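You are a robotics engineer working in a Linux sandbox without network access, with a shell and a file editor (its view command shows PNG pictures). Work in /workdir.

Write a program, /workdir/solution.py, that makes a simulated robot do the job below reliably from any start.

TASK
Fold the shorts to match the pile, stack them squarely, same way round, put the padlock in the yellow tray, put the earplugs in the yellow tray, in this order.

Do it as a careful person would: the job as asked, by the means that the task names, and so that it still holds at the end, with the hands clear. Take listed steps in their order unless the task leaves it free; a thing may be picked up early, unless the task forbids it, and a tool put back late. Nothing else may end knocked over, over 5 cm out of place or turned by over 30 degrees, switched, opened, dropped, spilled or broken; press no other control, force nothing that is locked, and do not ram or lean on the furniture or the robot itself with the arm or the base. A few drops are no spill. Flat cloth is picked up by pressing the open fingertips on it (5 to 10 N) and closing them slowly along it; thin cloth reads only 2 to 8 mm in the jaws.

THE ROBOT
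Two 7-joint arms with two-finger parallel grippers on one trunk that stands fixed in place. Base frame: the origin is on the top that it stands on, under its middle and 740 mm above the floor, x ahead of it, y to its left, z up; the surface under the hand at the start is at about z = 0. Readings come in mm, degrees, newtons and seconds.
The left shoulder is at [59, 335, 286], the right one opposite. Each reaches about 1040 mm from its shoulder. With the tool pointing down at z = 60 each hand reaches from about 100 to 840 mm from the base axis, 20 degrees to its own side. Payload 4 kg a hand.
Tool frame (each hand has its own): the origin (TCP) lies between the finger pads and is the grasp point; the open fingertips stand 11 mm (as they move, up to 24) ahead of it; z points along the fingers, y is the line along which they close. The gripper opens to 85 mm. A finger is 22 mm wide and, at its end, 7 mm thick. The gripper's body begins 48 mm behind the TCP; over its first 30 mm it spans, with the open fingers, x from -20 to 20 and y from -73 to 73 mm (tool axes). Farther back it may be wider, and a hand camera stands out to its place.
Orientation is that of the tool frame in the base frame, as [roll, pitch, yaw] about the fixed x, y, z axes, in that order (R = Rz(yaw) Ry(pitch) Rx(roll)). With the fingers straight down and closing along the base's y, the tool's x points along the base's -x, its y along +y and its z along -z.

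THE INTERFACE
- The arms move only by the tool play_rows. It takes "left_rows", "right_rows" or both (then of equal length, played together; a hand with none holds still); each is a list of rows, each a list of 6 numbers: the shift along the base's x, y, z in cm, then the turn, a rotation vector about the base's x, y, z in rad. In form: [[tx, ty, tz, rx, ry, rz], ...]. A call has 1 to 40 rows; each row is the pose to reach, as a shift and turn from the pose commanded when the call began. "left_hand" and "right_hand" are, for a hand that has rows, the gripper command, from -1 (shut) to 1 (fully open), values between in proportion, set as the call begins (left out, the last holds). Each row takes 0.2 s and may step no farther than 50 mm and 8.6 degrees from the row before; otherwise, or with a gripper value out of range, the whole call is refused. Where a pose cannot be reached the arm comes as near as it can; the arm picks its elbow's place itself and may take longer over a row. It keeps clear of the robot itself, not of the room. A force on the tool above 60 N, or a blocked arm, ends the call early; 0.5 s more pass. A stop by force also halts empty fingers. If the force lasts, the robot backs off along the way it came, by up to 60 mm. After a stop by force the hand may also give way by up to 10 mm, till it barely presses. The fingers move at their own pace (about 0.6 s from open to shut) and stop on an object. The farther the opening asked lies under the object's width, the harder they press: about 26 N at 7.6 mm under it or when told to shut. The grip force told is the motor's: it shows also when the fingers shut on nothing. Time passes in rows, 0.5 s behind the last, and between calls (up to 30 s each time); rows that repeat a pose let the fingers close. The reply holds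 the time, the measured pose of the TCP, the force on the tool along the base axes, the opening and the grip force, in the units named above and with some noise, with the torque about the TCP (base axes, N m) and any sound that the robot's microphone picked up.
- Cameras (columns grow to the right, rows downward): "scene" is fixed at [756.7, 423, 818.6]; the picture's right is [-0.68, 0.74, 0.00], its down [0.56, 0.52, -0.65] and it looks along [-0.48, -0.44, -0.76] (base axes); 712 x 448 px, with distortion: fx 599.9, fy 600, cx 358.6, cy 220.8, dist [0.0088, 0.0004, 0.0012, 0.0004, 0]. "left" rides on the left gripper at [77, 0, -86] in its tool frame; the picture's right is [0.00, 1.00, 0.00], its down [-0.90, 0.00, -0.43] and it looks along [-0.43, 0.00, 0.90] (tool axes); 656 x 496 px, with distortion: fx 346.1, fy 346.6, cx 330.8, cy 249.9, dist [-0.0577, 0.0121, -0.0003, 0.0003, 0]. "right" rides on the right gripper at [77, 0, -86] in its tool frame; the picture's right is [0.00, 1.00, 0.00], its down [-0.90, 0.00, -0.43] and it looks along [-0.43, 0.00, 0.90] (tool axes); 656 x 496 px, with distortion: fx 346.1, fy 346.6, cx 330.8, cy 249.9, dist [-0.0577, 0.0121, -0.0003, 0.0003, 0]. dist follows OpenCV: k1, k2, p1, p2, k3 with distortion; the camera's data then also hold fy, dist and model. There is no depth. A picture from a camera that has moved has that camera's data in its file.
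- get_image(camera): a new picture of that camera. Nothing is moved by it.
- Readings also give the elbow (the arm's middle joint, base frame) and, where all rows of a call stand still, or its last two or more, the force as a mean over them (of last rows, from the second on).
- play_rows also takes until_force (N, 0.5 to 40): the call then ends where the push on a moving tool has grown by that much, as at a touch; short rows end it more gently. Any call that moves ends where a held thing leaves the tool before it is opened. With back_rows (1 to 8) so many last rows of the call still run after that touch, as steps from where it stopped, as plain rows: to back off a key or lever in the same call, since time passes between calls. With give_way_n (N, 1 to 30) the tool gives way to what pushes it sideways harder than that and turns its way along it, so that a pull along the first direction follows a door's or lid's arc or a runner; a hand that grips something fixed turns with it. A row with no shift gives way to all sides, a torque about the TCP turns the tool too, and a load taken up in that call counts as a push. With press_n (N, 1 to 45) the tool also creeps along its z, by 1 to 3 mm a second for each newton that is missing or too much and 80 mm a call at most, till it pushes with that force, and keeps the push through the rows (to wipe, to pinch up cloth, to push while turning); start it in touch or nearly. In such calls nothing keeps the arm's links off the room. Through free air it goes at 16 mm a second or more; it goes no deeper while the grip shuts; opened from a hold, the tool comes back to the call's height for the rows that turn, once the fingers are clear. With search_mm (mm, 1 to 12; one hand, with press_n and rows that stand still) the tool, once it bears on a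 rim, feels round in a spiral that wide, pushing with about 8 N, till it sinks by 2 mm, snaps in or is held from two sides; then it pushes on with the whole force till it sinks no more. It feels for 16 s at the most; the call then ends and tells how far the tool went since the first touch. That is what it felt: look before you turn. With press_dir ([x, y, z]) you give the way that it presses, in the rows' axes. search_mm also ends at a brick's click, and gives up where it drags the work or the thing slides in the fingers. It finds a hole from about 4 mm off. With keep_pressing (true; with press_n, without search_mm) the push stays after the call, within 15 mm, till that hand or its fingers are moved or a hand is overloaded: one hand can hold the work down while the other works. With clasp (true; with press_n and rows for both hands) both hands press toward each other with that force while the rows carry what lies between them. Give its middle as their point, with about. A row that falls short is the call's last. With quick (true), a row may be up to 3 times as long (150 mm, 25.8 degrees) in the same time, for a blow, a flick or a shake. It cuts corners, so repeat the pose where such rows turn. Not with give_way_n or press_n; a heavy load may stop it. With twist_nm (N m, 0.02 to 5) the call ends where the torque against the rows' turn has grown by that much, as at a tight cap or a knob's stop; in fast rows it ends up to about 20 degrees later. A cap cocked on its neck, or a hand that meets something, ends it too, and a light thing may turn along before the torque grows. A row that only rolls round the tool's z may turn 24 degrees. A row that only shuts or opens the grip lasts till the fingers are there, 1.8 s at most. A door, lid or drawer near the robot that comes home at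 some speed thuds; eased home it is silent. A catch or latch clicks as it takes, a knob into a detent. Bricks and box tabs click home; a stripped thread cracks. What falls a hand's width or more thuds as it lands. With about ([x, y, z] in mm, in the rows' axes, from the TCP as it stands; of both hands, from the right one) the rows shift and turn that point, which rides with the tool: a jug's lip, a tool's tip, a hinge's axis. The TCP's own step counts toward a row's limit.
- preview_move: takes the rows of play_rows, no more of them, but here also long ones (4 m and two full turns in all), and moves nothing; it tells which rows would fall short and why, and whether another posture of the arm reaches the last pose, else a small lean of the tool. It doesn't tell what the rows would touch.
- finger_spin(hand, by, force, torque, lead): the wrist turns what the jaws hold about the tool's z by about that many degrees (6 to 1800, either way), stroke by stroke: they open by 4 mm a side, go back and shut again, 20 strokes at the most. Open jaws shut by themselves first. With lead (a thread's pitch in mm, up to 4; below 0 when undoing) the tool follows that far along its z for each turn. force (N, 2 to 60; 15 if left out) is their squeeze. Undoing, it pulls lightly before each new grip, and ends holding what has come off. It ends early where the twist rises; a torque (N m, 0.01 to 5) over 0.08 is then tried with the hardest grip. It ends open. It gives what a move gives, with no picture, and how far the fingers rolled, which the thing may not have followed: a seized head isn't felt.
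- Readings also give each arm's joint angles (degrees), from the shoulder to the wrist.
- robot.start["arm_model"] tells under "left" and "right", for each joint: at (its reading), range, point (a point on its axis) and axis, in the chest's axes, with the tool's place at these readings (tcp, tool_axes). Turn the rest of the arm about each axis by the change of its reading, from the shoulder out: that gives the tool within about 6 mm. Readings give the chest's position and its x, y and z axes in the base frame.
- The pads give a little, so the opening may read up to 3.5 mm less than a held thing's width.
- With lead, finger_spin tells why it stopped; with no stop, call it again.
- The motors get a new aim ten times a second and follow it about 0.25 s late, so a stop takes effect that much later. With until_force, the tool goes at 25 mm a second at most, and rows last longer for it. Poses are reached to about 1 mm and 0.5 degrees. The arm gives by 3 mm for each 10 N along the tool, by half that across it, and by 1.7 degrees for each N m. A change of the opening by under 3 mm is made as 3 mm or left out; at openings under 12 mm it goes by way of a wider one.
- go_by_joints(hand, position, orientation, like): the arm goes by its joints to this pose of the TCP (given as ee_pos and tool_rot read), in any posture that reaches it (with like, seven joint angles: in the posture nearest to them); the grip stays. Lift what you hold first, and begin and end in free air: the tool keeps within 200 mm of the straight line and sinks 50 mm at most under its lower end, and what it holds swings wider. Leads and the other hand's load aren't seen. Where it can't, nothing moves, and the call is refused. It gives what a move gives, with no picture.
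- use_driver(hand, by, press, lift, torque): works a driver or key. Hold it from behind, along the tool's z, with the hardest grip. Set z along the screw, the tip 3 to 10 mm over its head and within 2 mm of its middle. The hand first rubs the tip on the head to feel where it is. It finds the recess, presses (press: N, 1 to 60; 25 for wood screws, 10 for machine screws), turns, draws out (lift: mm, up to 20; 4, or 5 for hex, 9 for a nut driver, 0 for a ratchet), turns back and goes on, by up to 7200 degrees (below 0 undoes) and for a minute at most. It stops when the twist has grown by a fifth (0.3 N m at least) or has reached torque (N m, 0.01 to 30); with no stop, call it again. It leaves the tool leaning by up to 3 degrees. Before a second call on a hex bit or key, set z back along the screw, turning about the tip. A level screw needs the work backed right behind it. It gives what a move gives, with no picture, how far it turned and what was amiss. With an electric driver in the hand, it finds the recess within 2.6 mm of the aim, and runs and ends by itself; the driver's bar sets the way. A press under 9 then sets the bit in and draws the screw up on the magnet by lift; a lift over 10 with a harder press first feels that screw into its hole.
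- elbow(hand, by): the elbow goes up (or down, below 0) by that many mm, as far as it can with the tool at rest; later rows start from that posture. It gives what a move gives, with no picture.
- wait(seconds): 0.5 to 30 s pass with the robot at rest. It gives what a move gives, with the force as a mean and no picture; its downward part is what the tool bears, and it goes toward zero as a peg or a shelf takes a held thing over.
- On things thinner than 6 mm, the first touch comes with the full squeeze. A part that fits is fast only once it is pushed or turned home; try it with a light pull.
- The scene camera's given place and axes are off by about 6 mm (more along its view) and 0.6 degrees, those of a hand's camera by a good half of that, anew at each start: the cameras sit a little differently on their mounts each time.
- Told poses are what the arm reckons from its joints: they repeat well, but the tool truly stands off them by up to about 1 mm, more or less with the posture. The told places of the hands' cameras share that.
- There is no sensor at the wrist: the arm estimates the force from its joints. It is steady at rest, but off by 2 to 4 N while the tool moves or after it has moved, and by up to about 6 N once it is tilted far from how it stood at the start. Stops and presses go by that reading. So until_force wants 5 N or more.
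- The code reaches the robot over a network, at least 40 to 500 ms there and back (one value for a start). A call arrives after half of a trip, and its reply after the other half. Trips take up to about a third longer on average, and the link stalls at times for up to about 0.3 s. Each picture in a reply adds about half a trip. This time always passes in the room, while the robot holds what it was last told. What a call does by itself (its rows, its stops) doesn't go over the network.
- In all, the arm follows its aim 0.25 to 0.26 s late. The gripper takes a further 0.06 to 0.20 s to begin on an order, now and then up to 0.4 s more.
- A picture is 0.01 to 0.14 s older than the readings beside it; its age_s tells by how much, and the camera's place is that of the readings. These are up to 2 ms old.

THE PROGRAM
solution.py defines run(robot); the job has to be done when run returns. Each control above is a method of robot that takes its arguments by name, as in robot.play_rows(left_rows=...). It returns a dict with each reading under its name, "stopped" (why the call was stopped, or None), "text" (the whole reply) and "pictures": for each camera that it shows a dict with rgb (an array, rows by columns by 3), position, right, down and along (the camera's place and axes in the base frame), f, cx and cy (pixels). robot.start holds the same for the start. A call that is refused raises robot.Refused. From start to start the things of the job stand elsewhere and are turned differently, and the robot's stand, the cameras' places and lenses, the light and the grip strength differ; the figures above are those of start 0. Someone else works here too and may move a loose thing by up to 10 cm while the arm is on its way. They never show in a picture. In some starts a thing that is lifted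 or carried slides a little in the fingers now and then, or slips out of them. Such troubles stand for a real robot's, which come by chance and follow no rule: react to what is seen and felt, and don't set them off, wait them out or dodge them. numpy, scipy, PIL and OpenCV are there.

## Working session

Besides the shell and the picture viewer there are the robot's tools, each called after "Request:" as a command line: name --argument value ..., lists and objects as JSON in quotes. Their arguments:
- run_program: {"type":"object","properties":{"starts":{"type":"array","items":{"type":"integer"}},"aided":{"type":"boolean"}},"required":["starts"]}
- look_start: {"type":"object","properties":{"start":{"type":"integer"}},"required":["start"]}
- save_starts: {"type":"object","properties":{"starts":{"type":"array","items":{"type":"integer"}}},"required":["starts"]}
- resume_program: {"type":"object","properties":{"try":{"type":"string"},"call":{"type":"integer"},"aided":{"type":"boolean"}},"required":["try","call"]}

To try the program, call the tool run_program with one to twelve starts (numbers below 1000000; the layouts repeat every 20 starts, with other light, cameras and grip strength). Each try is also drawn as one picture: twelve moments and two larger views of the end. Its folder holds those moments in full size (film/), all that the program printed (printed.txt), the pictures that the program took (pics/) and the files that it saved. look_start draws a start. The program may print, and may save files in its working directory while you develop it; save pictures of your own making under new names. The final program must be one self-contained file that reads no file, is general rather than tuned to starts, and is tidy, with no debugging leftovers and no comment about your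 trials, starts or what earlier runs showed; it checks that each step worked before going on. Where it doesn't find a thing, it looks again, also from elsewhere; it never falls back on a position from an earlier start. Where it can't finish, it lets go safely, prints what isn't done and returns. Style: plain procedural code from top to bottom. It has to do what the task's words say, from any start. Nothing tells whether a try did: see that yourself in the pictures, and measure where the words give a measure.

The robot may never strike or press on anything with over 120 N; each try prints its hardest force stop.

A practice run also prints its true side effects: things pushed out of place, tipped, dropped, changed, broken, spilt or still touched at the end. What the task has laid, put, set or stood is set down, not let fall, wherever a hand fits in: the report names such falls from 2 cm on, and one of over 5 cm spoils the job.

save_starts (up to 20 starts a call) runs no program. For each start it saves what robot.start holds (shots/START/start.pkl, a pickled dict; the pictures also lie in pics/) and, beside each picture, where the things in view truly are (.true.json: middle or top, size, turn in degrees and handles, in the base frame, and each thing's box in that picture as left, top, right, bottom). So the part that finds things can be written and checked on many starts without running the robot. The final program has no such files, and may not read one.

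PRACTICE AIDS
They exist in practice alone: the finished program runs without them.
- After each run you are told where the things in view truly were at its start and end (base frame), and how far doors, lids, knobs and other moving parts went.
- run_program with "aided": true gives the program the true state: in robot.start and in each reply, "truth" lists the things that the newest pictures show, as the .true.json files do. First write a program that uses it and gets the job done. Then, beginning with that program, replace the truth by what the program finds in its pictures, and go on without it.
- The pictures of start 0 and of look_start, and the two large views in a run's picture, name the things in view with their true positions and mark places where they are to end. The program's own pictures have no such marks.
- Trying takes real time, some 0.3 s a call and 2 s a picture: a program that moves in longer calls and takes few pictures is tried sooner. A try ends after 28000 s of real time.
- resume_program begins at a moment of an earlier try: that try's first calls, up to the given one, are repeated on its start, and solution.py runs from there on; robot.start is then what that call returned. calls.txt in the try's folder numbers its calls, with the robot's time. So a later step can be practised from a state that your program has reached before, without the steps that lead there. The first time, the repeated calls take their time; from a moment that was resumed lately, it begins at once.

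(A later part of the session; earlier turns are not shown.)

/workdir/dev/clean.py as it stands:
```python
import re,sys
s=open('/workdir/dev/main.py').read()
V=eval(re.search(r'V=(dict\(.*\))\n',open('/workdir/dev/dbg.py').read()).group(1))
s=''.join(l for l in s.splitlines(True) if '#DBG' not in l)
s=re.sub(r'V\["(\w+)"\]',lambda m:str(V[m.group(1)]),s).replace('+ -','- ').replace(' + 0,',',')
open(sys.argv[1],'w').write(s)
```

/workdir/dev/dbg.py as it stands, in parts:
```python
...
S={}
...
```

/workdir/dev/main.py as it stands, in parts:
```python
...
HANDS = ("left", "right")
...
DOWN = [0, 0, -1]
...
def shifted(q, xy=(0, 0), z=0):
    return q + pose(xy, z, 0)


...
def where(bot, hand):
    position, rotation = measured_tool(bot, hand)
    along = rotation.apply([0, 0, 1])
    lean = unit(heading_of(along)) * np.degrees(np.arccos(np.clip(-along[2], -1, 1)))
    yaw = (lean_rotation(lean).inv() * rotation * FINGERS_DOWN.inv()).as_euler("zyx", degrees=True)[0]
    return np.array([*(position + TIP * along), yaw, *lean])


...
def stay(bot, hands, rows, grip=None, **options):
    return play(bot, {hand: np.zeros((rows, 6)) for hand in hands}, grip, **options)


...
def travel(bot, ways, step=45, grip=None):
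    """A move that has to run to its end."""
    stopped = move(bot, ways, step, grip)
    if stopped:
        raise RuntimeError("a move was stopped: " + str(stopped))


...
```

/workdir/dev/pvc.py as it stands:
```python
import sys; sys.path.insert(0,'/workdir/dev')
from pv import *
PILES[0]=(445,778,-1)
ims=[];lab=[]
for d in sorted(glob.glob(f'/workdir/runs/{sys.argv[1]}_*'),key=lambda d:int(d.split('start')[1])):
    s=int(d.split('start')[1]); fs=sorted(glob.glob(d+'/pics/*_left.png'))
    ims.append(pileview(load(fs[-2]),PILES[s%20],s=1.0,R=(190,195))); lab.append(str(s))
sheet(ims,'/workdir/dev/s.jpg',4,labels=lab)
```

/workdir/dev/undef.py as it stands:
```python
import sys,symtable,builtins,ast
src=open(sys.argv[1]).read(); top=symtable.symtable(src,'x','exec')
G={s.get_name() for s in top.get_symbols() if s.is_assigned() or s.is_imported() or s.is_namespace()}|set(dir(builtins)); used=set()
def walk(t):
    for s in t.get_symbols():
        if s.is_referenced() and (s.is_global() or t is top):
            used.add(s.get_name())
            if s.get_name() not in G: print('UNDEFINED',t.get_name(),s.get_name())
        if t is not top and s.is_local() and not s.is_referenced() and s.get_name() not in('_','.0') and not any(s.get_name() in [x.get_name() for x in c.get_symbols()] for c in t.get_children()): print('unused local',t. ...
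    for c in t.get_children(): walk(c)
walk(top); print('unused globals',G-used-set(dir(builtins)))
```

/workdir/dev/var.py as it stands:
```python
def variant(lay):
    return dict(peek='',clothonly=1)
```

```bash
cd /workdir && cp dev/main.py dev/main_033.py; for r in 020_start69 019_start46 014_start49 028_start89; do echo == $r; grep -E '^#[0-9]+ t[0-9.]+ pinch ' runs/$r/log.txt | head -4 | sed -E 's/ e\[[^]]*\]//g; s/l \[[^|]*F(\[[^]]*\]) (o[0-9.]+) [^|]*\|/L \1 \2 |/' | cut -c1-330; done
```

```text
== 020_start69
#9 t18.0 pinch L [0.8,-1.9,-1.0] o66.4 | r [144.5,26.2,6.0] [-180,0,6] F[0.7,0.3,-1.1] o65.9 g0.0 j[58,36,-23,127,44,17,-118]
#10 t20.1 pinch L [0.0,-2.2,5.5] o67.6 | r [144.5,24.8,-3.2] [-180,0,5] F[0.5,-1.2,7.8] o67.2 g3.6 j[60,38,-21,127,44,16,-118]
#11 t21.6 pinch L [1.7,-1.1,0.0] o22.8 | r [144.2,20.8,3.7] [-179,0,5] F[0.4,1.3,4.3] o7.1 g3.8 j[59,37,-22,127,43,18,-117] stops so far: 1, the hardest at 60 N stopped in row 1 (right hand): the force on the tool passed its limit at 60 N (the readings are from after the stop); the commanded pose is now the measured one
#12 t22.7 pinch L [0.5,0.7,4.0] o6.4 | r [144.3,20.0,4.0] [-180,0,5] F[0.6,-0.3,5.0] o5.6 g8.5 j[59,36,-22,127,43,18,-118] stops so far: 1, the hardest at 60 N
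== 019_start46
#9 t15.2 pinch L [0.0,1.8,1.6] o66.2 | r [145.9,26.6,5.7] [180,0,6] F[-1.3,-1.5,0.5] o65.9 g0.2 j[59,36,-22,128,45,17,-119]
#10 t17.0 pinch L [0.1,2.4,5.9] o66.2 | r [147.1,24.8,-2.9] [180,0,5] F[2.2,-2.3,9.1] o67.3 g3.7 j[60,38,-20,127,45,16,-120]
#11 t18.1 pinch L [0.2,1.8,2.0] o16.9 | r [146.4,20.8,3.9] [-180,1,5] F[-1.0,0.4,6.4] o4.0 g43.8 j[59,37,-22,127,44,18,-119] stops so far: 1, the hardest at 60 N stopped in row 1 (right hand): the force on the tool passed its limit at 60 N (the readings are from after the stop); the commanded pose is now the measured one
#12 t18.9 pinch L [0.2,2.8,6.8] o3.6 | r [146.4,20.6,4.0] [-180,0,5] F[-0.3,0.5,5.2] o4.0 g44.7 j[58,37,-23,127,44,18,-118] stops so far: 1, the hardest at 60 N
== 014_start49
#13 t24.4 pinch L [-1.5,0.0,0.9] o66.5 | r [150.6,23.9,6.0] [180,0,6] F[-1.0,-0.4,-1.2] o66.0 g0.1 j[62,35,-16,128,32,14,-106]
#14 t26.5 pinch L [-2.2,-0.8,5.4] o66.8 | r [150.5,22.8,-2.7] [180,0,6] F[0.5,-1.6,8.1] o67.2 g2.5 j[64,36,-14,128,32,13,-106]
#16 t28.5 pinch L [-0.3,-1.8,1.1] o8.8 | r [150.3,21.9,5.1] [-180,0,6] F[-0.3,1.4,4.9] o2.9 g40.5 j[62,35,-16,128,32,15,-106] stops so far: 1, the hardest at 60 N stopped in row 1 (right hand): the force on the tool passed its limit at 60 N (the readings are from after the stop); the commanded pose is now the measured one
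#33 t66.1 pinch r [401.8,243.7,4.1] [-88,0,0] F[1.0,2.2,-0.4] o85.2 g0.2 j[45,71,-44,48,44,73,14] | l [393.9,426.8,2.5] [-87,0,0] F[0.1,-1.4,1.1] o85.2 g0.1 j[-12,35,7,126,-13,20,-63] stops so far: 1, the hardest at 60 N
== 028_start89
#10 t28.4 pinch L [1.0,0.6,-0.3] o66.3 | r [154.1,25.1,6.3] [180,0,6] F[1.6,-0.4,-0.5] o66.3 g0.0 j[64,35,-13,127,24,14,-97]
#11 t30.6 pinch L [-1.8,-1.0,6.2] o67.3 | r [153.8,24.8,-2.7] [180,0,6] F[0.5,-1.7,9.0] o67.3 g2.9 j[65,36,-12,127,25,12,-98]
#12 t36.7 pinch L [-1.0,-1.8,8.2] o2.6 | r [154.5,27.9,3.7] [180,0,7] F[0.5,2.2,8.4] o7.6 g12.1 j[64,35,-12,128,24,12,-97]
#35 t83.5 pinch r [394.7,229.1,3.6] [-90,0,0] F[-0.9,-1.5,0.1] o85.1 g0.0 j[45,68,-40,54,40,69,11] | l [396.4,424.3,4.0] [-90,0,0] F[0.2,-1.5,0.6] o85.1 g0.0 j[-21,35,-7,125,12,20,-85]
```

```bash
cd /workdir && sed -n '6,12p' runs/020_start69/calls.txt; grep -n 'stay(bot, HANDS, [26]' runs/020_start69/solution.py | head -3; cat > dev/exp6.py <<'EOF'

def run(robot):
    bot = {"robot": robot, "reply": robot.start, "camera_error": {hand: np.zeros(2) for hand in HANDS}}
    S['n']=0; open('log.txt','w').close()
    def show(tag,st):
        r=bot['reply']; print(tag,r['t'],[(where(bot,h)[:3].round(1).tolist(),r[h+'_force'],r[h+'_opening']) for h in HANDS],(st or '')[:60])
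    spots={h:where(bot,h) for h in HANDS}
    for h in HANDS: spots[h][2]=0
    for k in range(5):
        show('close',stay(bot, HANDS, 2, grip=0, press_n=8, press_dir=DOWN))
        stay(bot, HANDS, 1, grip=66)
        travel(bot, {hand: shifted(q, z=30) for hand, q in spots.items()})
        travel(bot, {hand: shifted(q, z=6) for hand, q in spots.items()})
        stay(bot, HANDS, 6, press_n=8, press_dir=DOWN)
EOF
cat dev/main.py dev/dbg.py dev/var.py dev/exp6.py > solution.py; python3 -m py_compile solution.py
```

```text
6 14.4 s play_rows
7 14.8 s get_image
8 15.4 s get_image
9 18.0 s play_rows
10 20.1 s play_rows
11 21.6 s play_rows
12 22.7 s play_rows
409:    stay(bot, HANDS, 6, press_n=force, press_dir=DOWN)
410:    if stay(bot, HANDS, 2, grip=0, press_n=force, press_dir=DOWN):
```

Request:
resume_program --try "020_start69" --call 10 --aided true

```text
start 69: the program ran to its end; ended at 70 s after 25 calls; force stops 2, the hardest at 60 N; side effects: crew shorts is still touched; picture: runs/034_start69/film.png
truly, at the start (base frame, mm): blue work shorts middle [372.0, 195.0, 3.0], its own corners (two of the hem, then the upper outer ends) [[610.0, -122.0, 7.0], [610.0, 512.0, 7.0], [130.0, 393.0, 7.0], [131.0, 0.0, 11.0]], the middle of its top edge [130.0, 195.0, 2.0], 100% lying open; padlock middle [591.0, -268.0, 9.0], turned -6.0 degrees; issue tray top [380.0, -195.0, 4.0], turned 90.0 degrees; earplugs middle [514.0, -188.0, 10.0], turned -129.0 degrees; yellow tray middle [380.0, -195.0, 13.0], turned 90.0 degrees
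truly, at the end (base frame, mm): blue work shorts middle [372.0, 173.0, 3.0], its own corners (two of the hem, then the upper outer ends) [[603.0, -123.0, 17.0], [595.0, 500.0, 6.0], [129.0, 360.0, 6.0], [148.0, 3.0, 23.0]], the middle of its top edge [134.0, 174.0, 2.0], 97% lying open; padlock middle [591.0, -268.0, 9.0], turned -6.0 degrees; issue tray top [380.0, -195.0, 4.0], turned 90.0 degrees; earplugs middle [514.0, -188.0, 10.0], turned -129.0 degrees; yellow tray middle [380.0, -195.0, 13.0], turned 90.0 degrees
close 21.6 [([588.4, -103.1, 2.4], [1.4, -1.3, -0.4], 18.3), ([144.2, 20.8, 3.8], [0.3, 1.3, 4.5], 7.1)] stopped in row 1 (right hand): the force on the tool passed 
close 32.5 [([587.9, -96.9, 3.7], [-1.7, 1.7, 10.5], 2.4), ([145.8, 26.2, 3.3], [0.2, -0.4, 7.3], 3.6)] 
close 41.3 [([590.6, -102.9, 5.5], [-1.2, 3.8, 7.9], 4.1), ([143.6, 17.8, 2.6], [-0.6, 0.0, 0.7], 24.8)] stopped in row 1 (right hand): the force on the tool passed 
close 51.4 [([589.9, -98.0, 3.2], [0.5, 0.0, 7.7], 3.2), ([144.6, 26.8, 2.9], [0.5, 1.2, 7.7], 3.6)] 
close 62.4 [([590.2, -98.8, 3.1], [-0.4, -2.6, 7.4], 3.2), ([144.2, 26.3, 3.0], [-0.7, -1.2, 8.4], 3.6)]
```

```bash
cd /workdir && cat > dev/exp6.py <<'EOF'

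def run(robot):
    bot = {"robot": robot, "reply": robot.start, "camera_error": {hand: np.zeros(2) for hand in HANDS}}
    S['n']=0; open('log.txt','w').close()
    q0=where(bot,'right'); q0[2]=0
    travel(bot,{'left':shifted(where(bot,'left'),z=100)})
    for name,lx,dx in (('base',0,0),('back10',-10,0),('base',0,0),('back10',-10,0)):
        out=[]
        for k in range(6):
            q=q0.copy(); q[4]=lx; q[0]+=dx+(k%3-1)*2
            travel(bot, {'right': [shifted(q, z=40),shifted(q, z=6)]},grip=66)
            stay(bot, ['right'], 6, press_n=8, press_dir=DOWN); t=bot['reply']['t']
            st=stay(bot, ['right'], 2, grip=0, press_n=8, press_dir=DOWN)
            out.append(('STOP' if st else 'ok')+f"{bot['reply']['t']-t:.1f}")
            stay(bot, ['right'], 1, grip=66)
        print(name,*out,np.round(bot['reply']['right_joint angles']),bot['reply']['right_elbow'])
EOF
cat dev/main.py dev/dbg.py dev/var.py dev/exp6.py > solution.py; python3 -m py_compile solution.py
```

```text
(no output)
```

Request:
resume_program --try "020_start69" --call 10 --aided true

```text
start 69: the program ran to its end; ended at 245 s after 97 calls; force stops 1, the hardest at 60 N; side effects: crew shorts is still touched; picture: runs/035_start69/film.png
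truly, at the start (base frame, mm): blue work shorts middle [372.0, 195.0, 3.0], its own corners (two of the hem, then the upper outer ends) [[610.0, -122.0, 7.0], [610.0, 512.0, 7.0], [130.0, 393.0, 7.0], [131.0, 0.0, 11.0]], the middle of its top edge [130.0, 195.0, 2.0], 100% lying open; padlock middle [591.0, -268.0, 9.0], turned -6.0 degrees; issue tray top [380.0, -195.0, 4.0], turned 90.0 degrees; earplugs middle [514.0, -188.0, 10.0], turned -129.0 degrees; yellow tray middle [380.0, -195.0, 13.0], turned 90.0 degrees
truly, at the end (base frame, mm): blue work shorts middle [344.0, 133.0, 5.0], its own corners (two of the hem, then the upper outer ends) [[616.0, -121.0, 4.0], [486.0, 488.0, 10.0], [82.0, 222.0, 26.0], [150.0, -40.0, 2.0]], the middle of its top edge [117.0, 67.0, 2.0], 89% lying open; padlock middle [591.0, -268.0, 9.0], turned -6.0 degrees; issue tray top [380.0, -195.0, 4.0], turned 90.0 degrees; earplugs middle [514.0, -188.0, 10.0], turned -129.0 degrees; yellow tray middle [380.0, -195.0, 13.0], turned 90.0 degrees
base ok3.1 ok1.9 STOP1.4 ok2.7 ok2.2 ok3.1 [  62.   36.  -17.  127.   32.   16. -106.] [178.0, -116.9, 629.0]
back10 ok2.9 ok1.9 ok2.5 ok3.1 ok6.1 ok3.9 [ 45.  40. -30. 123.  21.  20. -87.] [256.0, -144.9, 608.8]
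base ok1.9 ok1.9 ok2.9 ok2.3 ok6.1 ok6.2 [ 66.  35. -12. 128.  22.  13. -96.] [163.1, -112.8, 630.9]
back10 ok6.1 ok6.1 ok3.0 ok3.3 ok2.9 ok3.3 [ 50.  39. -23. 123.  10.  20. -76.] [233.9, -134.9, 616.0]
```

```bash
cd /workdir && python3 dev/clean.py /workdir/solution.py && cp solution.py dev/clean_036.py && python3 -m py_compile solution.py && grep -c 'DBG\|V\[\|log(' solution.py; python3 dev/undef.py solution.py | grep -v 'unused local'; awk 'length>120{print NR": "length}' solution.py; sed -n '/^def put_in_tray/,/^# ------.* the job/p' solution.py
```

```text
0
unused globals {'run'}
def put_in_tray(bot, name, tray_spot, side):
    """Put the thing in the half of the tray on that side (1 or -1) of its middle. Returns the side where it lies."""
    kind = THINGS[name]
    guess, blocks = None, 0
    for _ in range(10):
        tray = find_thing(bot, "tray", TRAY, tray_spot)
        thing = find_thing(bot, name, kind, guess)
        tray_spot, guess = tray["body"], thing["body"]
        if outside(tray, thing["outline"]).max() < 3:
            return 1 if (guess - tray_spot) @ unit(long_way(tray)) > 0 else -1
        grasp, width = choose_grip(thing, tray, blocks)
        travel(bot, {"right": [shifted(grasp, z=100), shifted(grasp, z=45)]}, grip=width)
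        again = spot_thing(snap(bot, "right"), guess, 100, kind)
        if again is None or np.linalg.norm(again["body"] - guess) > 15:
            continue
        if move(bot, {"right": grasp}, step=10, until_force=8):
            blocks += 1
        else:
            blocks = 0
            stay(bot, ["right"], 1, grip=0)
            if opening(bot, "right") > 10:
                take_to_tray(bot, thing, grasp, tray, side)
            elif grasp[2] == GRIP_HIGH and opening(bot, "right") < 2:
                slide_from_wall(bot, thing, grasp[3], tray)
            set_down(bot, grasp, tray)
        here = where(bot, "right")
        guess = here[:2]
        travel(bot, {"right": shifted(here, z=110 - here[2])}, step=25)
    raise RuntimeError(f"could not get the {name} into the tray")


# ---------------------------------------------------------------- the job
```

Request:
run_program --starts '[144,145,146,147,148,149,150,151,152,153,154,155]'

```text
start 144: the program ran to its end; ended at 187 s after 111 calls; force stops 0; side effects: none; picture: runs/036_start144/film.png
truly, at the start (base frame, mm): blue work shorts middle [372.0, 145.0, 3.0], its own corners (two of the hem, then the upper outer ends) [[610.0, -172.0, 7.0], [610.0, 462.0, 7.0], [130.0, 343.0, 7.0], [131.0, -50.0, 11.0]], the middle of its top edge [130.0, 145.0, 2.0], 100% lying open; padlock middle [522.0, -288.0, 9.0], turned -1.0 degrees; issue tray top [380.0, -245.0, 4.0], turned 90.0 degrees; earplugs middle [591.0, -358.0, 10.0], turned 145.0 degrees; yellow tray middle [380.0, -245.0, 13.0], turned 90.0 degrees
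truly, at the end (base frame, mm): blue work shorts middle [472.0, 657.0, 41.0], its own corners (two of the hem, then the upper outer ends) [[399.0, 795.0, 33.0], [384.0, 832.0, 21.0], [313.0, 707.0, 38.0], [323.0, 688.0, 52.0]], the middle of its top edge [328.0, 513.0, 39.0], 32% lying open; padlock middle [408.0, -247.0, 13.0], turned -1.0 degrees; issue tray top [380.0, -245.0, 4.0], turned 90.0 degrees; earplugs middle [350.0, -246.0, 14.0], turned 179.0 degrees; yellow tray middle [380.0, -245.0, 13.0], turned 90.0 degrees; folded blue shorts middle [464.0, 675.0, 24.0], turned 91.0 degrees; folded blue shorts middle [469.0, 681.0, 8.0], turned 89.0 degrees
Done.

start 145: the program ran to its end; ended at 235 s after 133 calls; force stops 0; side effects: none; picture: runs/036_start145/film.png
truly, at the start (base frame, mm): blue work shorts middle [372.0, 245.0, 3.0], its own corners (two of the hem, then the upper outer ends) [[610.0, -72.0, 7.0], [610.0, 562.0, 7.0], [130.0, 443.0, 7.0], [131.0, 50.0, 11.0]], the middle of its top edge [130.0, 245.0, 2.0], 100% lying open; padlock middle [594.0, -205.0, 9.0], turned 94.0 degrees; issue tray top [380.0, -145.0, 4.0], turned 90.0 degrees; earplugs middle [500.0, -172.0, 10.0], turned 18.0 degrees; yellow tray middle [380.0, -145.0, 13.0], turned 90.0 degrees
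truly, at the end (base frame, mm): blue work shorts middle [480.0, 733.0, 41.0], its own corners (two of the hem, then the upper outer ends) [[397.0, 880.0, 33.0], [375.0, 899.0, 23.0], [331.0, 782.0, 36.0], [336.0, 762.0, 53.0]], the middle of its top edge [348.0, 586.0, 38.0], 31% lying open; padlock middle [409.0, -144.0, 13.0], turned -179.0 degrees; issue tray top [380.0, -145.0, 4.0], turned 90.0 degrees; earplugs middle [352.0, -145.0, 14.0], turned -179.0 degrees; yellow tray middle [380.0, -145.0, 13.0], turned 90.0 degrees; folded blue shorts middle [472.0, 753.0, 24.0], turned 92.0 degrees; folded blue shorts middle [476.0, 759.0, 8.0], turned 90.0 degrees
Done.

start 146: the program ran to its end; ended at 250 s after 119 calls; force stops 0; side effects: none; picture: runs/036_start146/film.png
truly, at the start (base frame, mm): blue work shorts middle [372.0, 195.0, 3.0], its own corners (two of the hem, then the upper outer ends) [[610.0, -122.0, 7.0], [610.0, 512.0, 7.0], [130.0, 393.0, 7.0], [131.0, 0.0, 11.0]], the middle of its top edge [130.0, 195.0, 2.0], 100% lying open; padlock middle [532.0, -194.0, 9.0], turned 55.0 degrees; issue tray top [380.0, -195.0, 4.0], turned 90.0 degrees; earplugs middle [611.0, -229.0, 10.0], turned 0.0 degrees; yellow tray middle [380.0, -195.0, 13.0], turned 90.0 degrees
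truly, at the end (base frame, mm): blue work shorts middle [351.0, 711.0, 43.0], its own corners (two of the hem, then the upper outer ends) [[314.0, 867.0, 34.0], [310.0, 889.0, 10.0], [211.0, 777.0, 35.0], [228.0, 780.0, 54.0]], the middle of its top edge [184.0, 611.0, 38.0], 31% lying open; padlock middle [409.0, -193.0, 13.0], turned -179.0 degrees; issue tray top [380.0, -195.0, 4.0], turned 90.0 degrees; earplugs middle [351.0, -194.0, 14.0], turned 0.0 degrees; yellow tray middle [380.0, -195.0, 13.0], turned 90.0 degrees; folded blue shorts middle [352.0, 728.0, 24.0], turned 78.0 degrees; folded blue shorts middle [358.0, 733.0, 8.0], turned 76.0 degrees
Done.

start 147: the program ran to its end; ended at 213 s after 127 calls; force stops 0; side effects: none; picture: runs/036_start147/film.png
truly, at the start (base frame, mm): blue work shorts middle [372.0, 295.0, 3.0], its own corners (two of the hem, then the upper outer ends) [[610.0, -22.0, 7.0], [610.0, 612.0, 7.0], [130.0, 493.0, 7.0], [131.0, 100.0, 11.0]], the middle of its top edge [130.0, 295.0, 2.0], 100% lying open; padlock middle [563.0, -235.0, 9.0], turned 135.0 degrees; issue tray top [380.0, -95.0, 4.0], turned 90.0 degrees; earplugs middle [583.0, -116.0, 10.0], turned 100.0 degrees; yellow tray middle [380.0, -95.0, 13.0], turned 90.0 degrees
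truly, at the end (base frame, mm): blue work shorts middle [362.0, 809.0, 42.0], its own corners (two of the hem, then the upper outer ends) [[249.0, 938.0, 33.0], [223.0, 947.0, 30.0], [205.0, 819.0, 36.0], [211.0, 814.0, 53.0]], the middle of its top edge [266.0, 637.0, 46.0], 31% lying open; padlock middle [410.0, -94.0, 13.0], turned -180.0 degrees; issue tray top [380.0, -95.0, 4.0], turned 90.0 degrees; earplugs middle [352.0, -95.0, 14.0], turned 180.0 degrees; yellow tray middle [380.0, -95.0, 13.0], turned 90.0 degrees; folded blue shorts middle [339.0, 824.0, 24.0], turned 107.0 degrees; folded blue shorts middle [342.0, 831.0, 8.0], turned 105.0 degrees
Done.

start 148: the program ran to its end; ended at 202 s after 114 calls; force stops 0; side effects: none; picture: runs/036_start148/film.png
truly, at the start (base frame, mm): blue work shorts middle [372.0, 95.0, 3.0], its own corners (two of the hem, then the upper outer ends) [[610.0, -222.0, 7.0], [610.0, 412.0, 7.0], [130.0, 293.0, 7.0], [131.0, -100.0, 11.0]], the middle of its top edge [130.0, 95.0, 2.0], 100% lying open; padlock middle [612.0, -283.0, 9.0], turned -137.0 degrees; issue tray top [380.0, -295.0, 4.0], turned 90.0 degrees; earplugs middle [512.0, -266.0, 10.0], turned 79.0 degrees; yellow tray middle [380.0, -295.0, 13.0], turned 90.0 degrees
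truly, at the end (base frame, mm): blue work shorts middle [403.0, 618.0, 42.0], its own corners (two of the hem, then the upper outer ends) [[341.0, 779.0, 33.0], [326.0, 791.0, 25.0], [247.0, 657.0, 37.0], [253.0, 648.0, 55.0]], the middle of its top edge [270.0, 469.0, 42.0], 30% lying open; padlock middle [411.0, -298.0, 13.0], turned -1.0 degrees; issue tray top [380.0, -295.0, 4.0], turned 90.0 degrees; earplugs middle [353.0, -295.0, 14.0], turned -180.0 degrees; yellow tray middle [380.0, -295.0, 13.0], turned 90.0 degrees; folded blue shorts middle [387.0, 636.0, 24.0], turned 88.0 degrees; folded blue shorts middle [393.0, 642.0, 8.0], turned 86.0 degrees
Done.

start 149: the program ran to its end; ended at 225 s after 135 calls; force stops 0; side effects: none; picture: runs/036_start149/film.png
truly, at the start (base frame, mm): blue work shorts middle [372.0, 195.0, 3.0], its own corners (two of the hem, then the upper outer ends) [[610.0, -122.0, 7.0], [610.0, 512.0, 7.0], [130.0, 393.0, 7.0], [131.0, 0.0, 11.0]], the middle of its top edge [130.0, 195.0, 2.0], 100% lying open; padlock middle [591.0, -268.0, 9.0], turned -6.0 degrees; issue tray top [380.0, -195.0, 4.0], turned 90.0 degrees; earplugs middle [514.0, -188.0, 10.0], turned -129.0 degrees; yellow tray middle [380.0, -195.0, 13.0], turned 90.0 degrees
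truly, at the end (base frame, mm): blue work shorts middle [383.0, 710.0, 42.0], its own corners (two of the hem, then the upper outer ends) [[362.0, 869.0, 33.0], [343.0, 899.0, 19.0], [258.0, 811.0, 38.0], [257.0, 787.0, 55.0]], the middle of its top edge [202.0, 626.0, 43.0], 31% lying open; padlock middle [411.0, -195.0, 13.0], turned 0.0 degrees; issue tray top [380.0, -195.0, 4.0], turned 90.0 degrees; earplugs middle [352.0, -196.0, 14.0], turned 0.0 degrees; yellow tray middle [380.0, -195.0, 13.0], turned 90.0 degrees; folded blue shorts middle [377.0, 733.0, 24.0], turned 74.0 degrees; folded blue shorts middle [383.0, 737.0, 8.0], turned 71.0 degrees
Done.

start 150: the program ran to its end; ended at 221 s after 118 calls; force stops 0; side effects: none; picture: runs/036_start150/film.png
truly, at the start (base frame, mm): blue work shorts middle [372.0, 195.0, 3.0], its own corners (two of the hem, then the upper outer ends) [[610.0, -122.0, 7.0], [610.0, 512.0, 7.0], [130.0, 393.0, 7.0], [131.0, 0.0, 11.0]], the middle of its top edge [130.0, 195.0, 2.0], 100% lying open; padlock middle [580.0, -224.0, 9.0], turned 19.0 degrees; issue tray top [380.0, -195.0, 4.0], turned 90.0 degrees; earplugs middle [495.0, -201.0, 10.0], turned -168.0 degrees; yellow tray middle [380.0, -195.0, 13.0], turned 90.0 degrees
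truly, at the end (base frame, mm): blue work shorts middle [460.0, 678.0, 42.0], its own corners (two of the hem, then the upper outer ends) [[396.0, 816.0, 33.0], [380.0, 846.0, 11.0], [314.0, 751.0, 37.0], [320.0, 725.0, 57.0]], the middle of its top edge [308.0, 555.0, 35.0], 31% lying open; padlock middle [410.0, -194.0, 13.0], turned -178.0 degrees; issue tray top [379.0, -195.0, 4.0], turned 90.0 degrees; earplugs middle [351.0, -196.0, 14.0], turned 0.0 degrees; yellow tray middle [379.0, -195.0, 13.0], turned 90.0 degrees; folded blue shorts middle [454.0, 696.0, 24.0], turned 90.0 degrees; folded blue shorts middle [458.0, 702.0, 8.0], turned 87.0 degrees
Done.

start 151: the program ran to its end; ended at 214 s after 119 calls; force stops 0; side effects: none; picture: runs/036_start151/film.png
truly, at the start (base frame, mm): blue work shorts middle [372.0, 195.0, 3.0], its own corners (two of the hem, then the upper outer ends) [[610.0, -122.0, 7.0], [610.0, 512.0, 7.0], [130.0, 393.0, 7.0], [131.0, 0.0, 11.0]], the middle of its top edge [130.0, 195.0, 2.0], 100% lying open; padlock middle [554.0, -269.0, 9.0], turned -85.0 degrees; issue tray top [380.0, -195.0, 4.0], turned 90.0 degrees; earplugs middle [562.0, -195.0, 10.0], turned 31.0 degrees; yellow tray middle [380.0, -195.0, 13.0], turned 90.0 degrees
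truly, at the end (base frame, mm): blue work shorts middle [466.0, 707.0, 41.0], its own corners (two of the hem, then the upper outer ends) [[337.0, 841.0, 33.0], [320.0, 829.0, 33.0], [311.0, 699.0, 35.0], [313.0, 696.0, 51.0]], the middle of its top edge [385.0, 526.0, 49.0], 31% lying open; padlock middle [410.0, -197.0, 13.0], turned -1.0 degrees; issue tray top [380.0, -195.0, 4.0], turned 90.0 degrees; earplugs middle [352.0, -194.0, 14.0], turned 180.0 degrees; yellow tray middle [380.0, -195.0, 13.0], turned 90.0 degrees; folded blue shorts middle [440.0, 717.0, 24.0], turned 108.0 degrees; folded blue shorts middle [443.0, 724.0, 8.0], turned 106.0 degrees
Done.

start 152: the program ran to its end; ended at 248 s after 111 calls; force stops 0; side effects: none; picture: runs/036_start152/film.png
truly, at the start (base frame, mm): blue work shorts middle [372.0, 295.0, 3.0], its own corners (two of the hem, then the upper outer ends) [[610.0, -22.0, 7.0], [610.0, 612.0, 7.0], [130.0, 493.0, 7.0], [131.0, 100.0, 11.0]], the middle of its top edge [130.0, 295.0, 2.0], 100% lying open; padlock middle [554.0, -108.0, 9.0], turned 1.0 degrees; issue tray top [380.0, -95.0, 4.0], turned 90.0 degrees; earplugs middle [403.0, -260.0, 10.0], turned 161.0 degrees; yellow tray middle [380.0, -95.0, 13.0], turned 90.0 degrees
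truly, at the end (base frame, mm): blue work shorts middle [408.0, 769.0, 42.0], its own corners (two of the hem, then the upper outer ends) [[320.0, 916.0, 34.0], [299.0, 932.0, 33.0], [257.0, 814.0, 35.0], [262.0, 794.0, 55.0]], the middle of its top edge [278.0, 618.0, 39.0], 31% lying open; padlock middle [410.0, -95.0, 13.0], turned -1.0 degrees; issue tray top [380.0, -95.0, 4.0], turned 90.0 degrees; earplugs middle [351.0, -95.0, 14.0], turned -180.0 degrees; yellow tray middle [380.0, -95.0, 13.0], turned 90.0 degrees; folded blue shorts middle [388.0, 785.0, 24.0], turned 93.0 degrees; folded blue shorts middle [393.0, 791.0, 8.0], turned 91.0 degrees
Done.

start 153: the program ran to its end; ended at 196 s after 111 calls; force stops 0; side effects: none; picture: runs/036_start153/film.png
truly, at the start (base frame, mm): blue work shorts middle [372.0, 195.0, 3.0], its own corners (two of the hem, then the upper outer ends) [[610.0, -122.0, 7.0], [610.0, 512.0, 7.0], [130.0, 393.0, 7.0], [131.0, 0.0, 11.0]], the middle of its top edge [130.0, 195.0, 2.0], 100% lying open; padlock middle [520.0, -165.0, 9.0], turned -173.0 degrees; issue tray top [380.0, -195.0, 4.0], turned 90.0 degrees; earplugs middle [576.0, -249.0, 10.0], turned 38.0 degrees; yellow tray middle [380.0, -195.0, 13.0], turned 90.0 degrees
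truly, at the end (base frame, mm): blue work shorts middle [376.0, 679.0, 43.0], its own corners (two of the hem, then the upper outer ends) [[278.0, 816.0, 33.0], [263.0, 833.0, 24.0], [225.0, 714.0, 34.0], [226.0, 701.0, 55.0]], the middle of its top edge [255.0, 523.0, 41.0], 30% lying open; padlock middle [409.0, -193.0, 13.0], turned -179.0 degrees; issue tray top [380.0, -195.0, 4.0], turned 90.0 degrees; earplugs middle [351.0, -194.0, 14.0], turned 180.0 degrees; yellow tray middle [380.0, -195.0, 13.0], turned 90.0 degrees; folded blue shorts middle [362.0, 694.0, 24.0], turned 98.0 degrees; folded blue shorts middle [366.0, 700.0, 8.0], turned 96.0 degrees
Done.

start 154: the program ran to its end; ended at 196 s after 111 calls; force stops 0; side effects: none; picture: runs/036_start154/film.png
truly, at the start (base frame, mm): blue work shorts middle [372.0, 295.0, 3.0], its own corners (two of the hem, then the upper outer ends) [[610.0, -22.0, 7.0], [610.0, 612.0, 7.0], [130.0, 493.0, 7.0], [131.0, 100.0, 11.0]], the middle of its top edge [130.0, 295.0, 2.0], 100% lying open; padlock middle [514.0, -76.0, 9.0], turned 47.0 degrees; issue tray top [380.0, -95.0, 4.0], turned 90.0 degrees; earplugs middle [589.0, -198.0, 10.0], turned 44.0 degrees; yellow tray middle [380.0, -95.0, 13.0], turned 90.0 degrees
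truly, at the end (base frame, mm): blue work shorts middle [414.0, 764.0, 41.0], its own corners (two of the hem, then the upper outer ends) [[333.0, 894.0, 34.0], [310.0, 917.0, 16.0], [259.0, 814.0, 38.0], [267.0, 792.0, 51.0]], the middle of its top edge [280.0, 617.0, 38.0], 32% lying open; padlock middle [410.0, -93.0, 13.0], turned -179.0 degrees; issue tray top [380.0, -95.0, 4.0], turned 90.0 degrees; earplugs middle [352.0, -95.0, 14.0], turned 180.0 degrees; yellow tray middle [380.0, -95.0, 13.0], turned 90.0 degrees; folded blue shorts middle [398.0, 780.0, 24.0], turned 97.0 degrees; folded blue shorts middle [402.0, 786.0, 8.0], turned 94.0 degrees
Done.

start 155: the program ran to its end; ended at 248 s after 137 calls; force stops 0; side effects: none; picture: runs/036_start155/film.png
truly, at the start (base frame, mm): blue work shorts middle [372.0, 295.0, 3.0], its own corners (two of the hem, then the upper outer ends) [[610.0, -22.0, 7.0], [610.0, 612.0, 7.0], [130.0, 493.0, 7.0], [131.0, 100.0, 11.0]], the middle of its top edge [130.0, 295.0, 2.0], 100% lying open; padlock middle [510.0, -99.0, 9.0], turned 86.0 degrees; issue tray top [380.0, -95.0, 4.0], turned 90.0 degrees; earplugs middle [495.0, -232.0, 10.0], turned -135.0 degrees; yellow tray middle [380.0, -95.0, 13.0], turned 90.0 degrees
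truly, at the end (base frame, mm): blue work shorts middle [440.0, 779.0, 41.0], its own corners (two of the hem, then the upper outer ends) [[371.0, 933.0, 33.0], [352.0, 955.0, 30.0], [279.0, 826.0, 35.0], [296.0, 808.0, 53.0]], the middle of its top edge [298.0, 634.0, 47.0], 32% lying open; padlock middle [420.0, -97.0, 13.0], turned -180.0 degrees; issue tray top [390.0, -98.0, 4.0], turned 88.0 degrees; earplugs middle [361.0, -99.0, 14.0], turned -2.0 degrees; yellow tray middle [390.0, -98.0, 13.0], turned 88.0 degrees; folded blue shorts middle [432.0, 794.0, 24.0], turned 94.0 degrees; folded blue shorts middle [436.0, 800.0, 8.0], turned 92.0 degrees
Done.
```

```bash
cd /workdir && cat dev/ev.py | head -80 && ls runs | tail -15 && cmp solution.py dev/clean_036.py && echo same
```

```text
# usage: lines "start px py pyaw  hemR hemL lowW topW neck (x y each)"
import sys,numpy as np
for l in sys.stdin:
    v=[float(x) for x in l.replace(',',' ').split()]
    if not v: continue
    s,px,py,h=v[:4]; t=np.radians((h+45)%90-45); P=np.array(v[4:]).reshape(-1,2)-[px,py]
    Q=np.c_[P@[np.cos(t),np.sin(t)],P@[-np.sin(t),np.cos(t)]].round().astype(int)
    print(int(s),' '.join(str(q.tolist()).replace(' ','') for q in Q),' waist out',-139-Q[2:,0].min(),' right out',-158-Q[4,1],' left out',Q[:2,1].max()-158,' width',Q[:2,1].max()-Q[4,1])
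033_start8
034_start69
035_start69
036_start144
036_start145
036_start146
036_start147
036_start148
036_start149
036_start150
036_start151
036_start152
036_start153
036_start154
036_start155
same
```

```bash
cd /workdir && python3 dev/pvc.py 036; cat <<EOF | python3 dev/ev.py
144 464 675 91 399 795 384 832 313 707 323 688 328 513
145 472 753 92 397 880 375 899 331 782 336 762 348 586
146 352 728 78 314 867 310 889 211 777 228 780 184 611
147 339 824 107 249 938 223 947 205 819 211 814 266 637
148 387 636 88 341 779 326 791 247 657 253 648 270 469
149 377 733 74 362 869 343 899 258 811 257 787 202 626
150 454 696 90 396 816 380 846 314 751 320 725 308 555
151 440 717 108 337 841 320 829 311 699 313 696 385 526
152 388 785 93 320 916 299 932 257 814 262 794 278 618
153 362 694 98 278 816 263 833 225 714 226 701 255 523
154 398 780 97 333 894 310 917 259 814 267 792 280 617
155 432 794 94 371 933 352 955 279 826 296 808 298 634
EOF
```

```text
144 [-63,121] [-77,158] [-150,35] [-141,15] [-139,-160]  waist out 11  right out 2  left out 0  width 318
145 [-71,130] [-92,149] [-140,34] [-136,14] [-130,-163]  waist out 1  right out 5  left out -9  width 312
146 [-66,128] [-75,149] [-148,19] [-132,25] [-140,-149]  waist out 9  right out -9  left out -9  width 298
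147 [-53,135] [-75,152] [-130,34] [-125,28] [-124,-157]  waist out -9  right out -1  left out -6  width 309
148 [-51,141] [-66,153] [-141,16] [-134,7] [-111,-171]  waist out 2  right out 13  left out -5  width 324
149 [-52,127] [-78,150] [-136,42] [-130,19] [-139,-151]  waist out 0  right out -7  left out -8  width 301
150 [-58,120] [-74,150] [-140,55] [-134,29] [-146,-141]  waist out 7  right out -17  left out -8  width 291
151 [-60,150] [-80,144] [-128,23] [-127,19] [-111,-165]  waist out -11  right out 7  left out -8  width 315
152 [-61,134] [-81,151] [-129,36] [-125,16] [-119,-161]  waist out -10  right out 3  left out -7  width 312
153 [-66,133] [-79,151] [-133,39] [-134,26] [-130,-154]  waist out -5  right out -4  left out -7  width 305
154 [-51,121] [-71,147] [-134,51] [-129,28] [-137,-147]  waist out -2  right out -11  left out -11  width 294
155 [-51,143] [-69,166] [-150,43] [-135,23] [-145,-150]  waist out 11  right out -8  left out 8  width 316
```

View /workdir/dev/s.jpg

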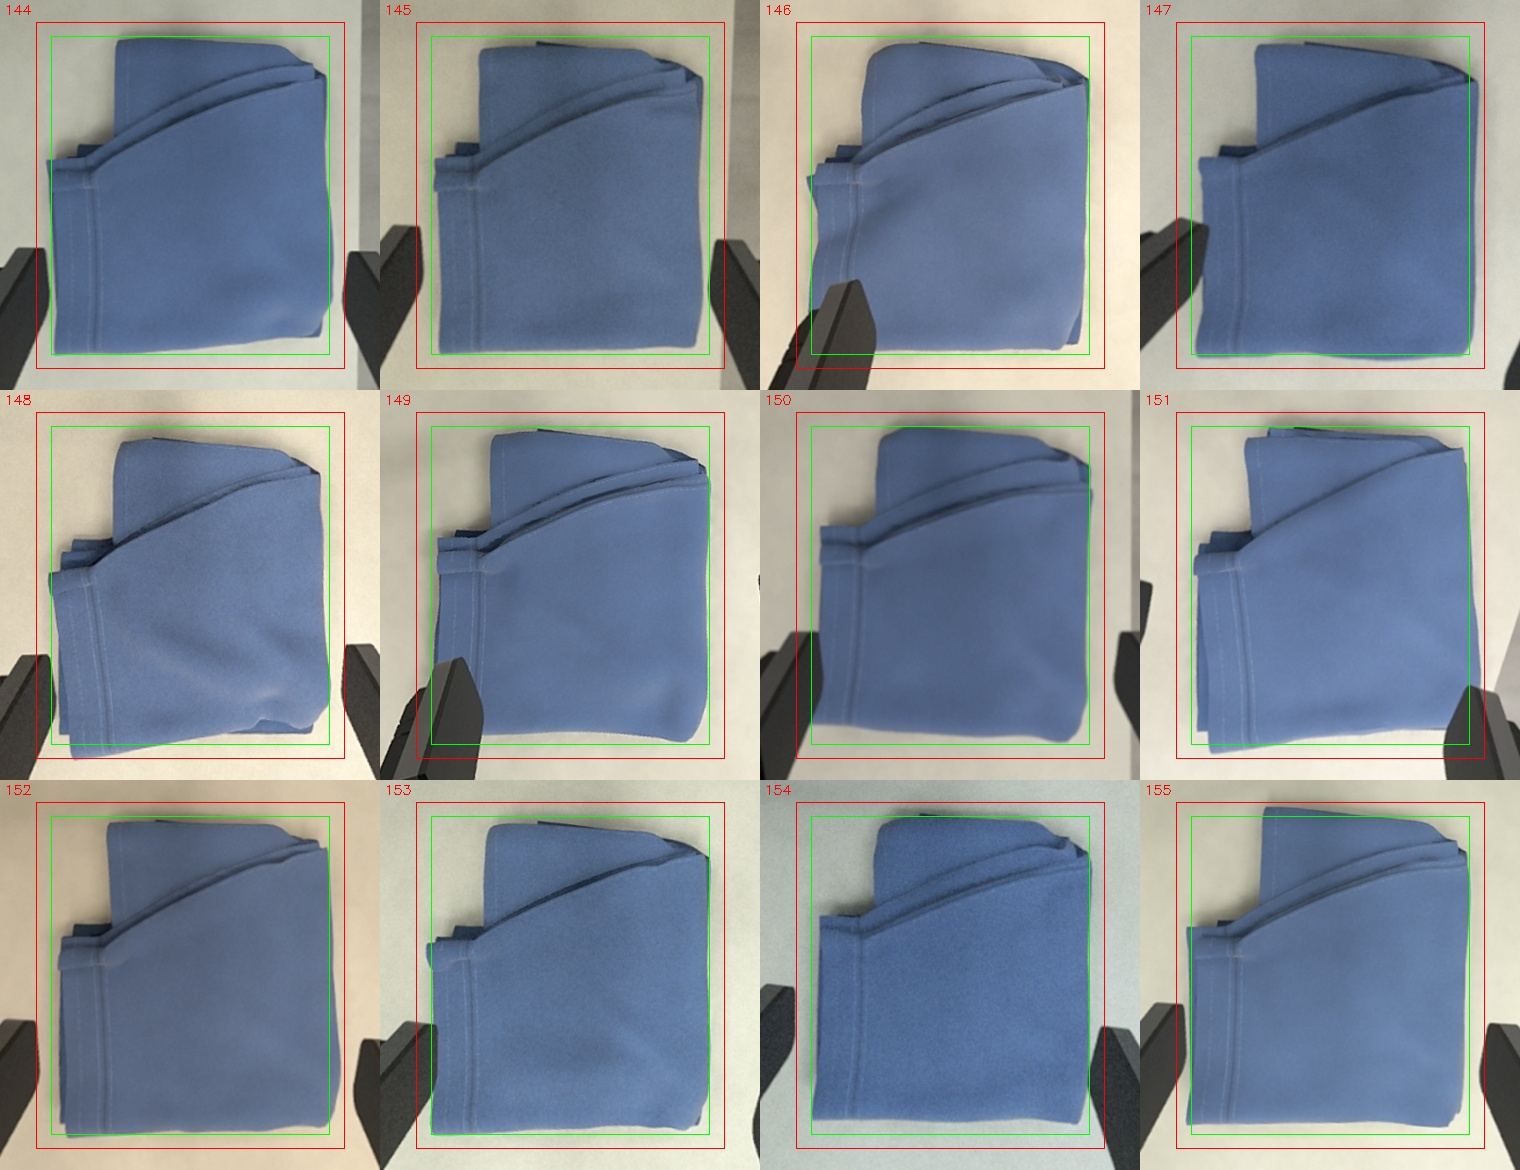

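```bash
cd /workdir && cat dev/pvc.py; for s in 145 147 149 150 154 155; do echo == $s; cat runs/036_start$s/printed.txt; ls runs/036_start$s; done; wc -l solution.py
```

```text
import sys; sys.path.insert(0,'/workdir/dev')
from pv import *
PILES[0]=(445,778,-1)
ims=[];lab=[]
for d in sorted(glob.glob(f'/workdir/runs/{sys.argv[1]}_*'),key=lambda d:int(d.split('start')[1])):
    s=int(d.split('start')[1]); fs=sorted(glob.glob(d+'/pics/*_left.png'))
    ims.append(pileview(load(fs[-2]),PILES[s%20],s=1.0,R=(190,195))); lab.append(str(s))
sheet(ims,'/workdir/dev/s.jpg',4,labels=lab)
== 145
Done.
calls.txt
film
film.png
pics
printed.txt
solution.py
== 147
Done.
calls.txt
film
film.png
pics
printed.txt
solution.py
== 149
Done.
calls.txt
film
film.png
pics
printed.txt
solution.py
== 150
Done.
calls.txt
film
film.png
pics
printed.txt
solution.py
== 154
Done.
calls.txt
film
film.png
pics
printed.txt
solution.py
== 155
Done.
calls.txt
film
film.png
pics
printed.txt
solution.py
822 solution.py
```

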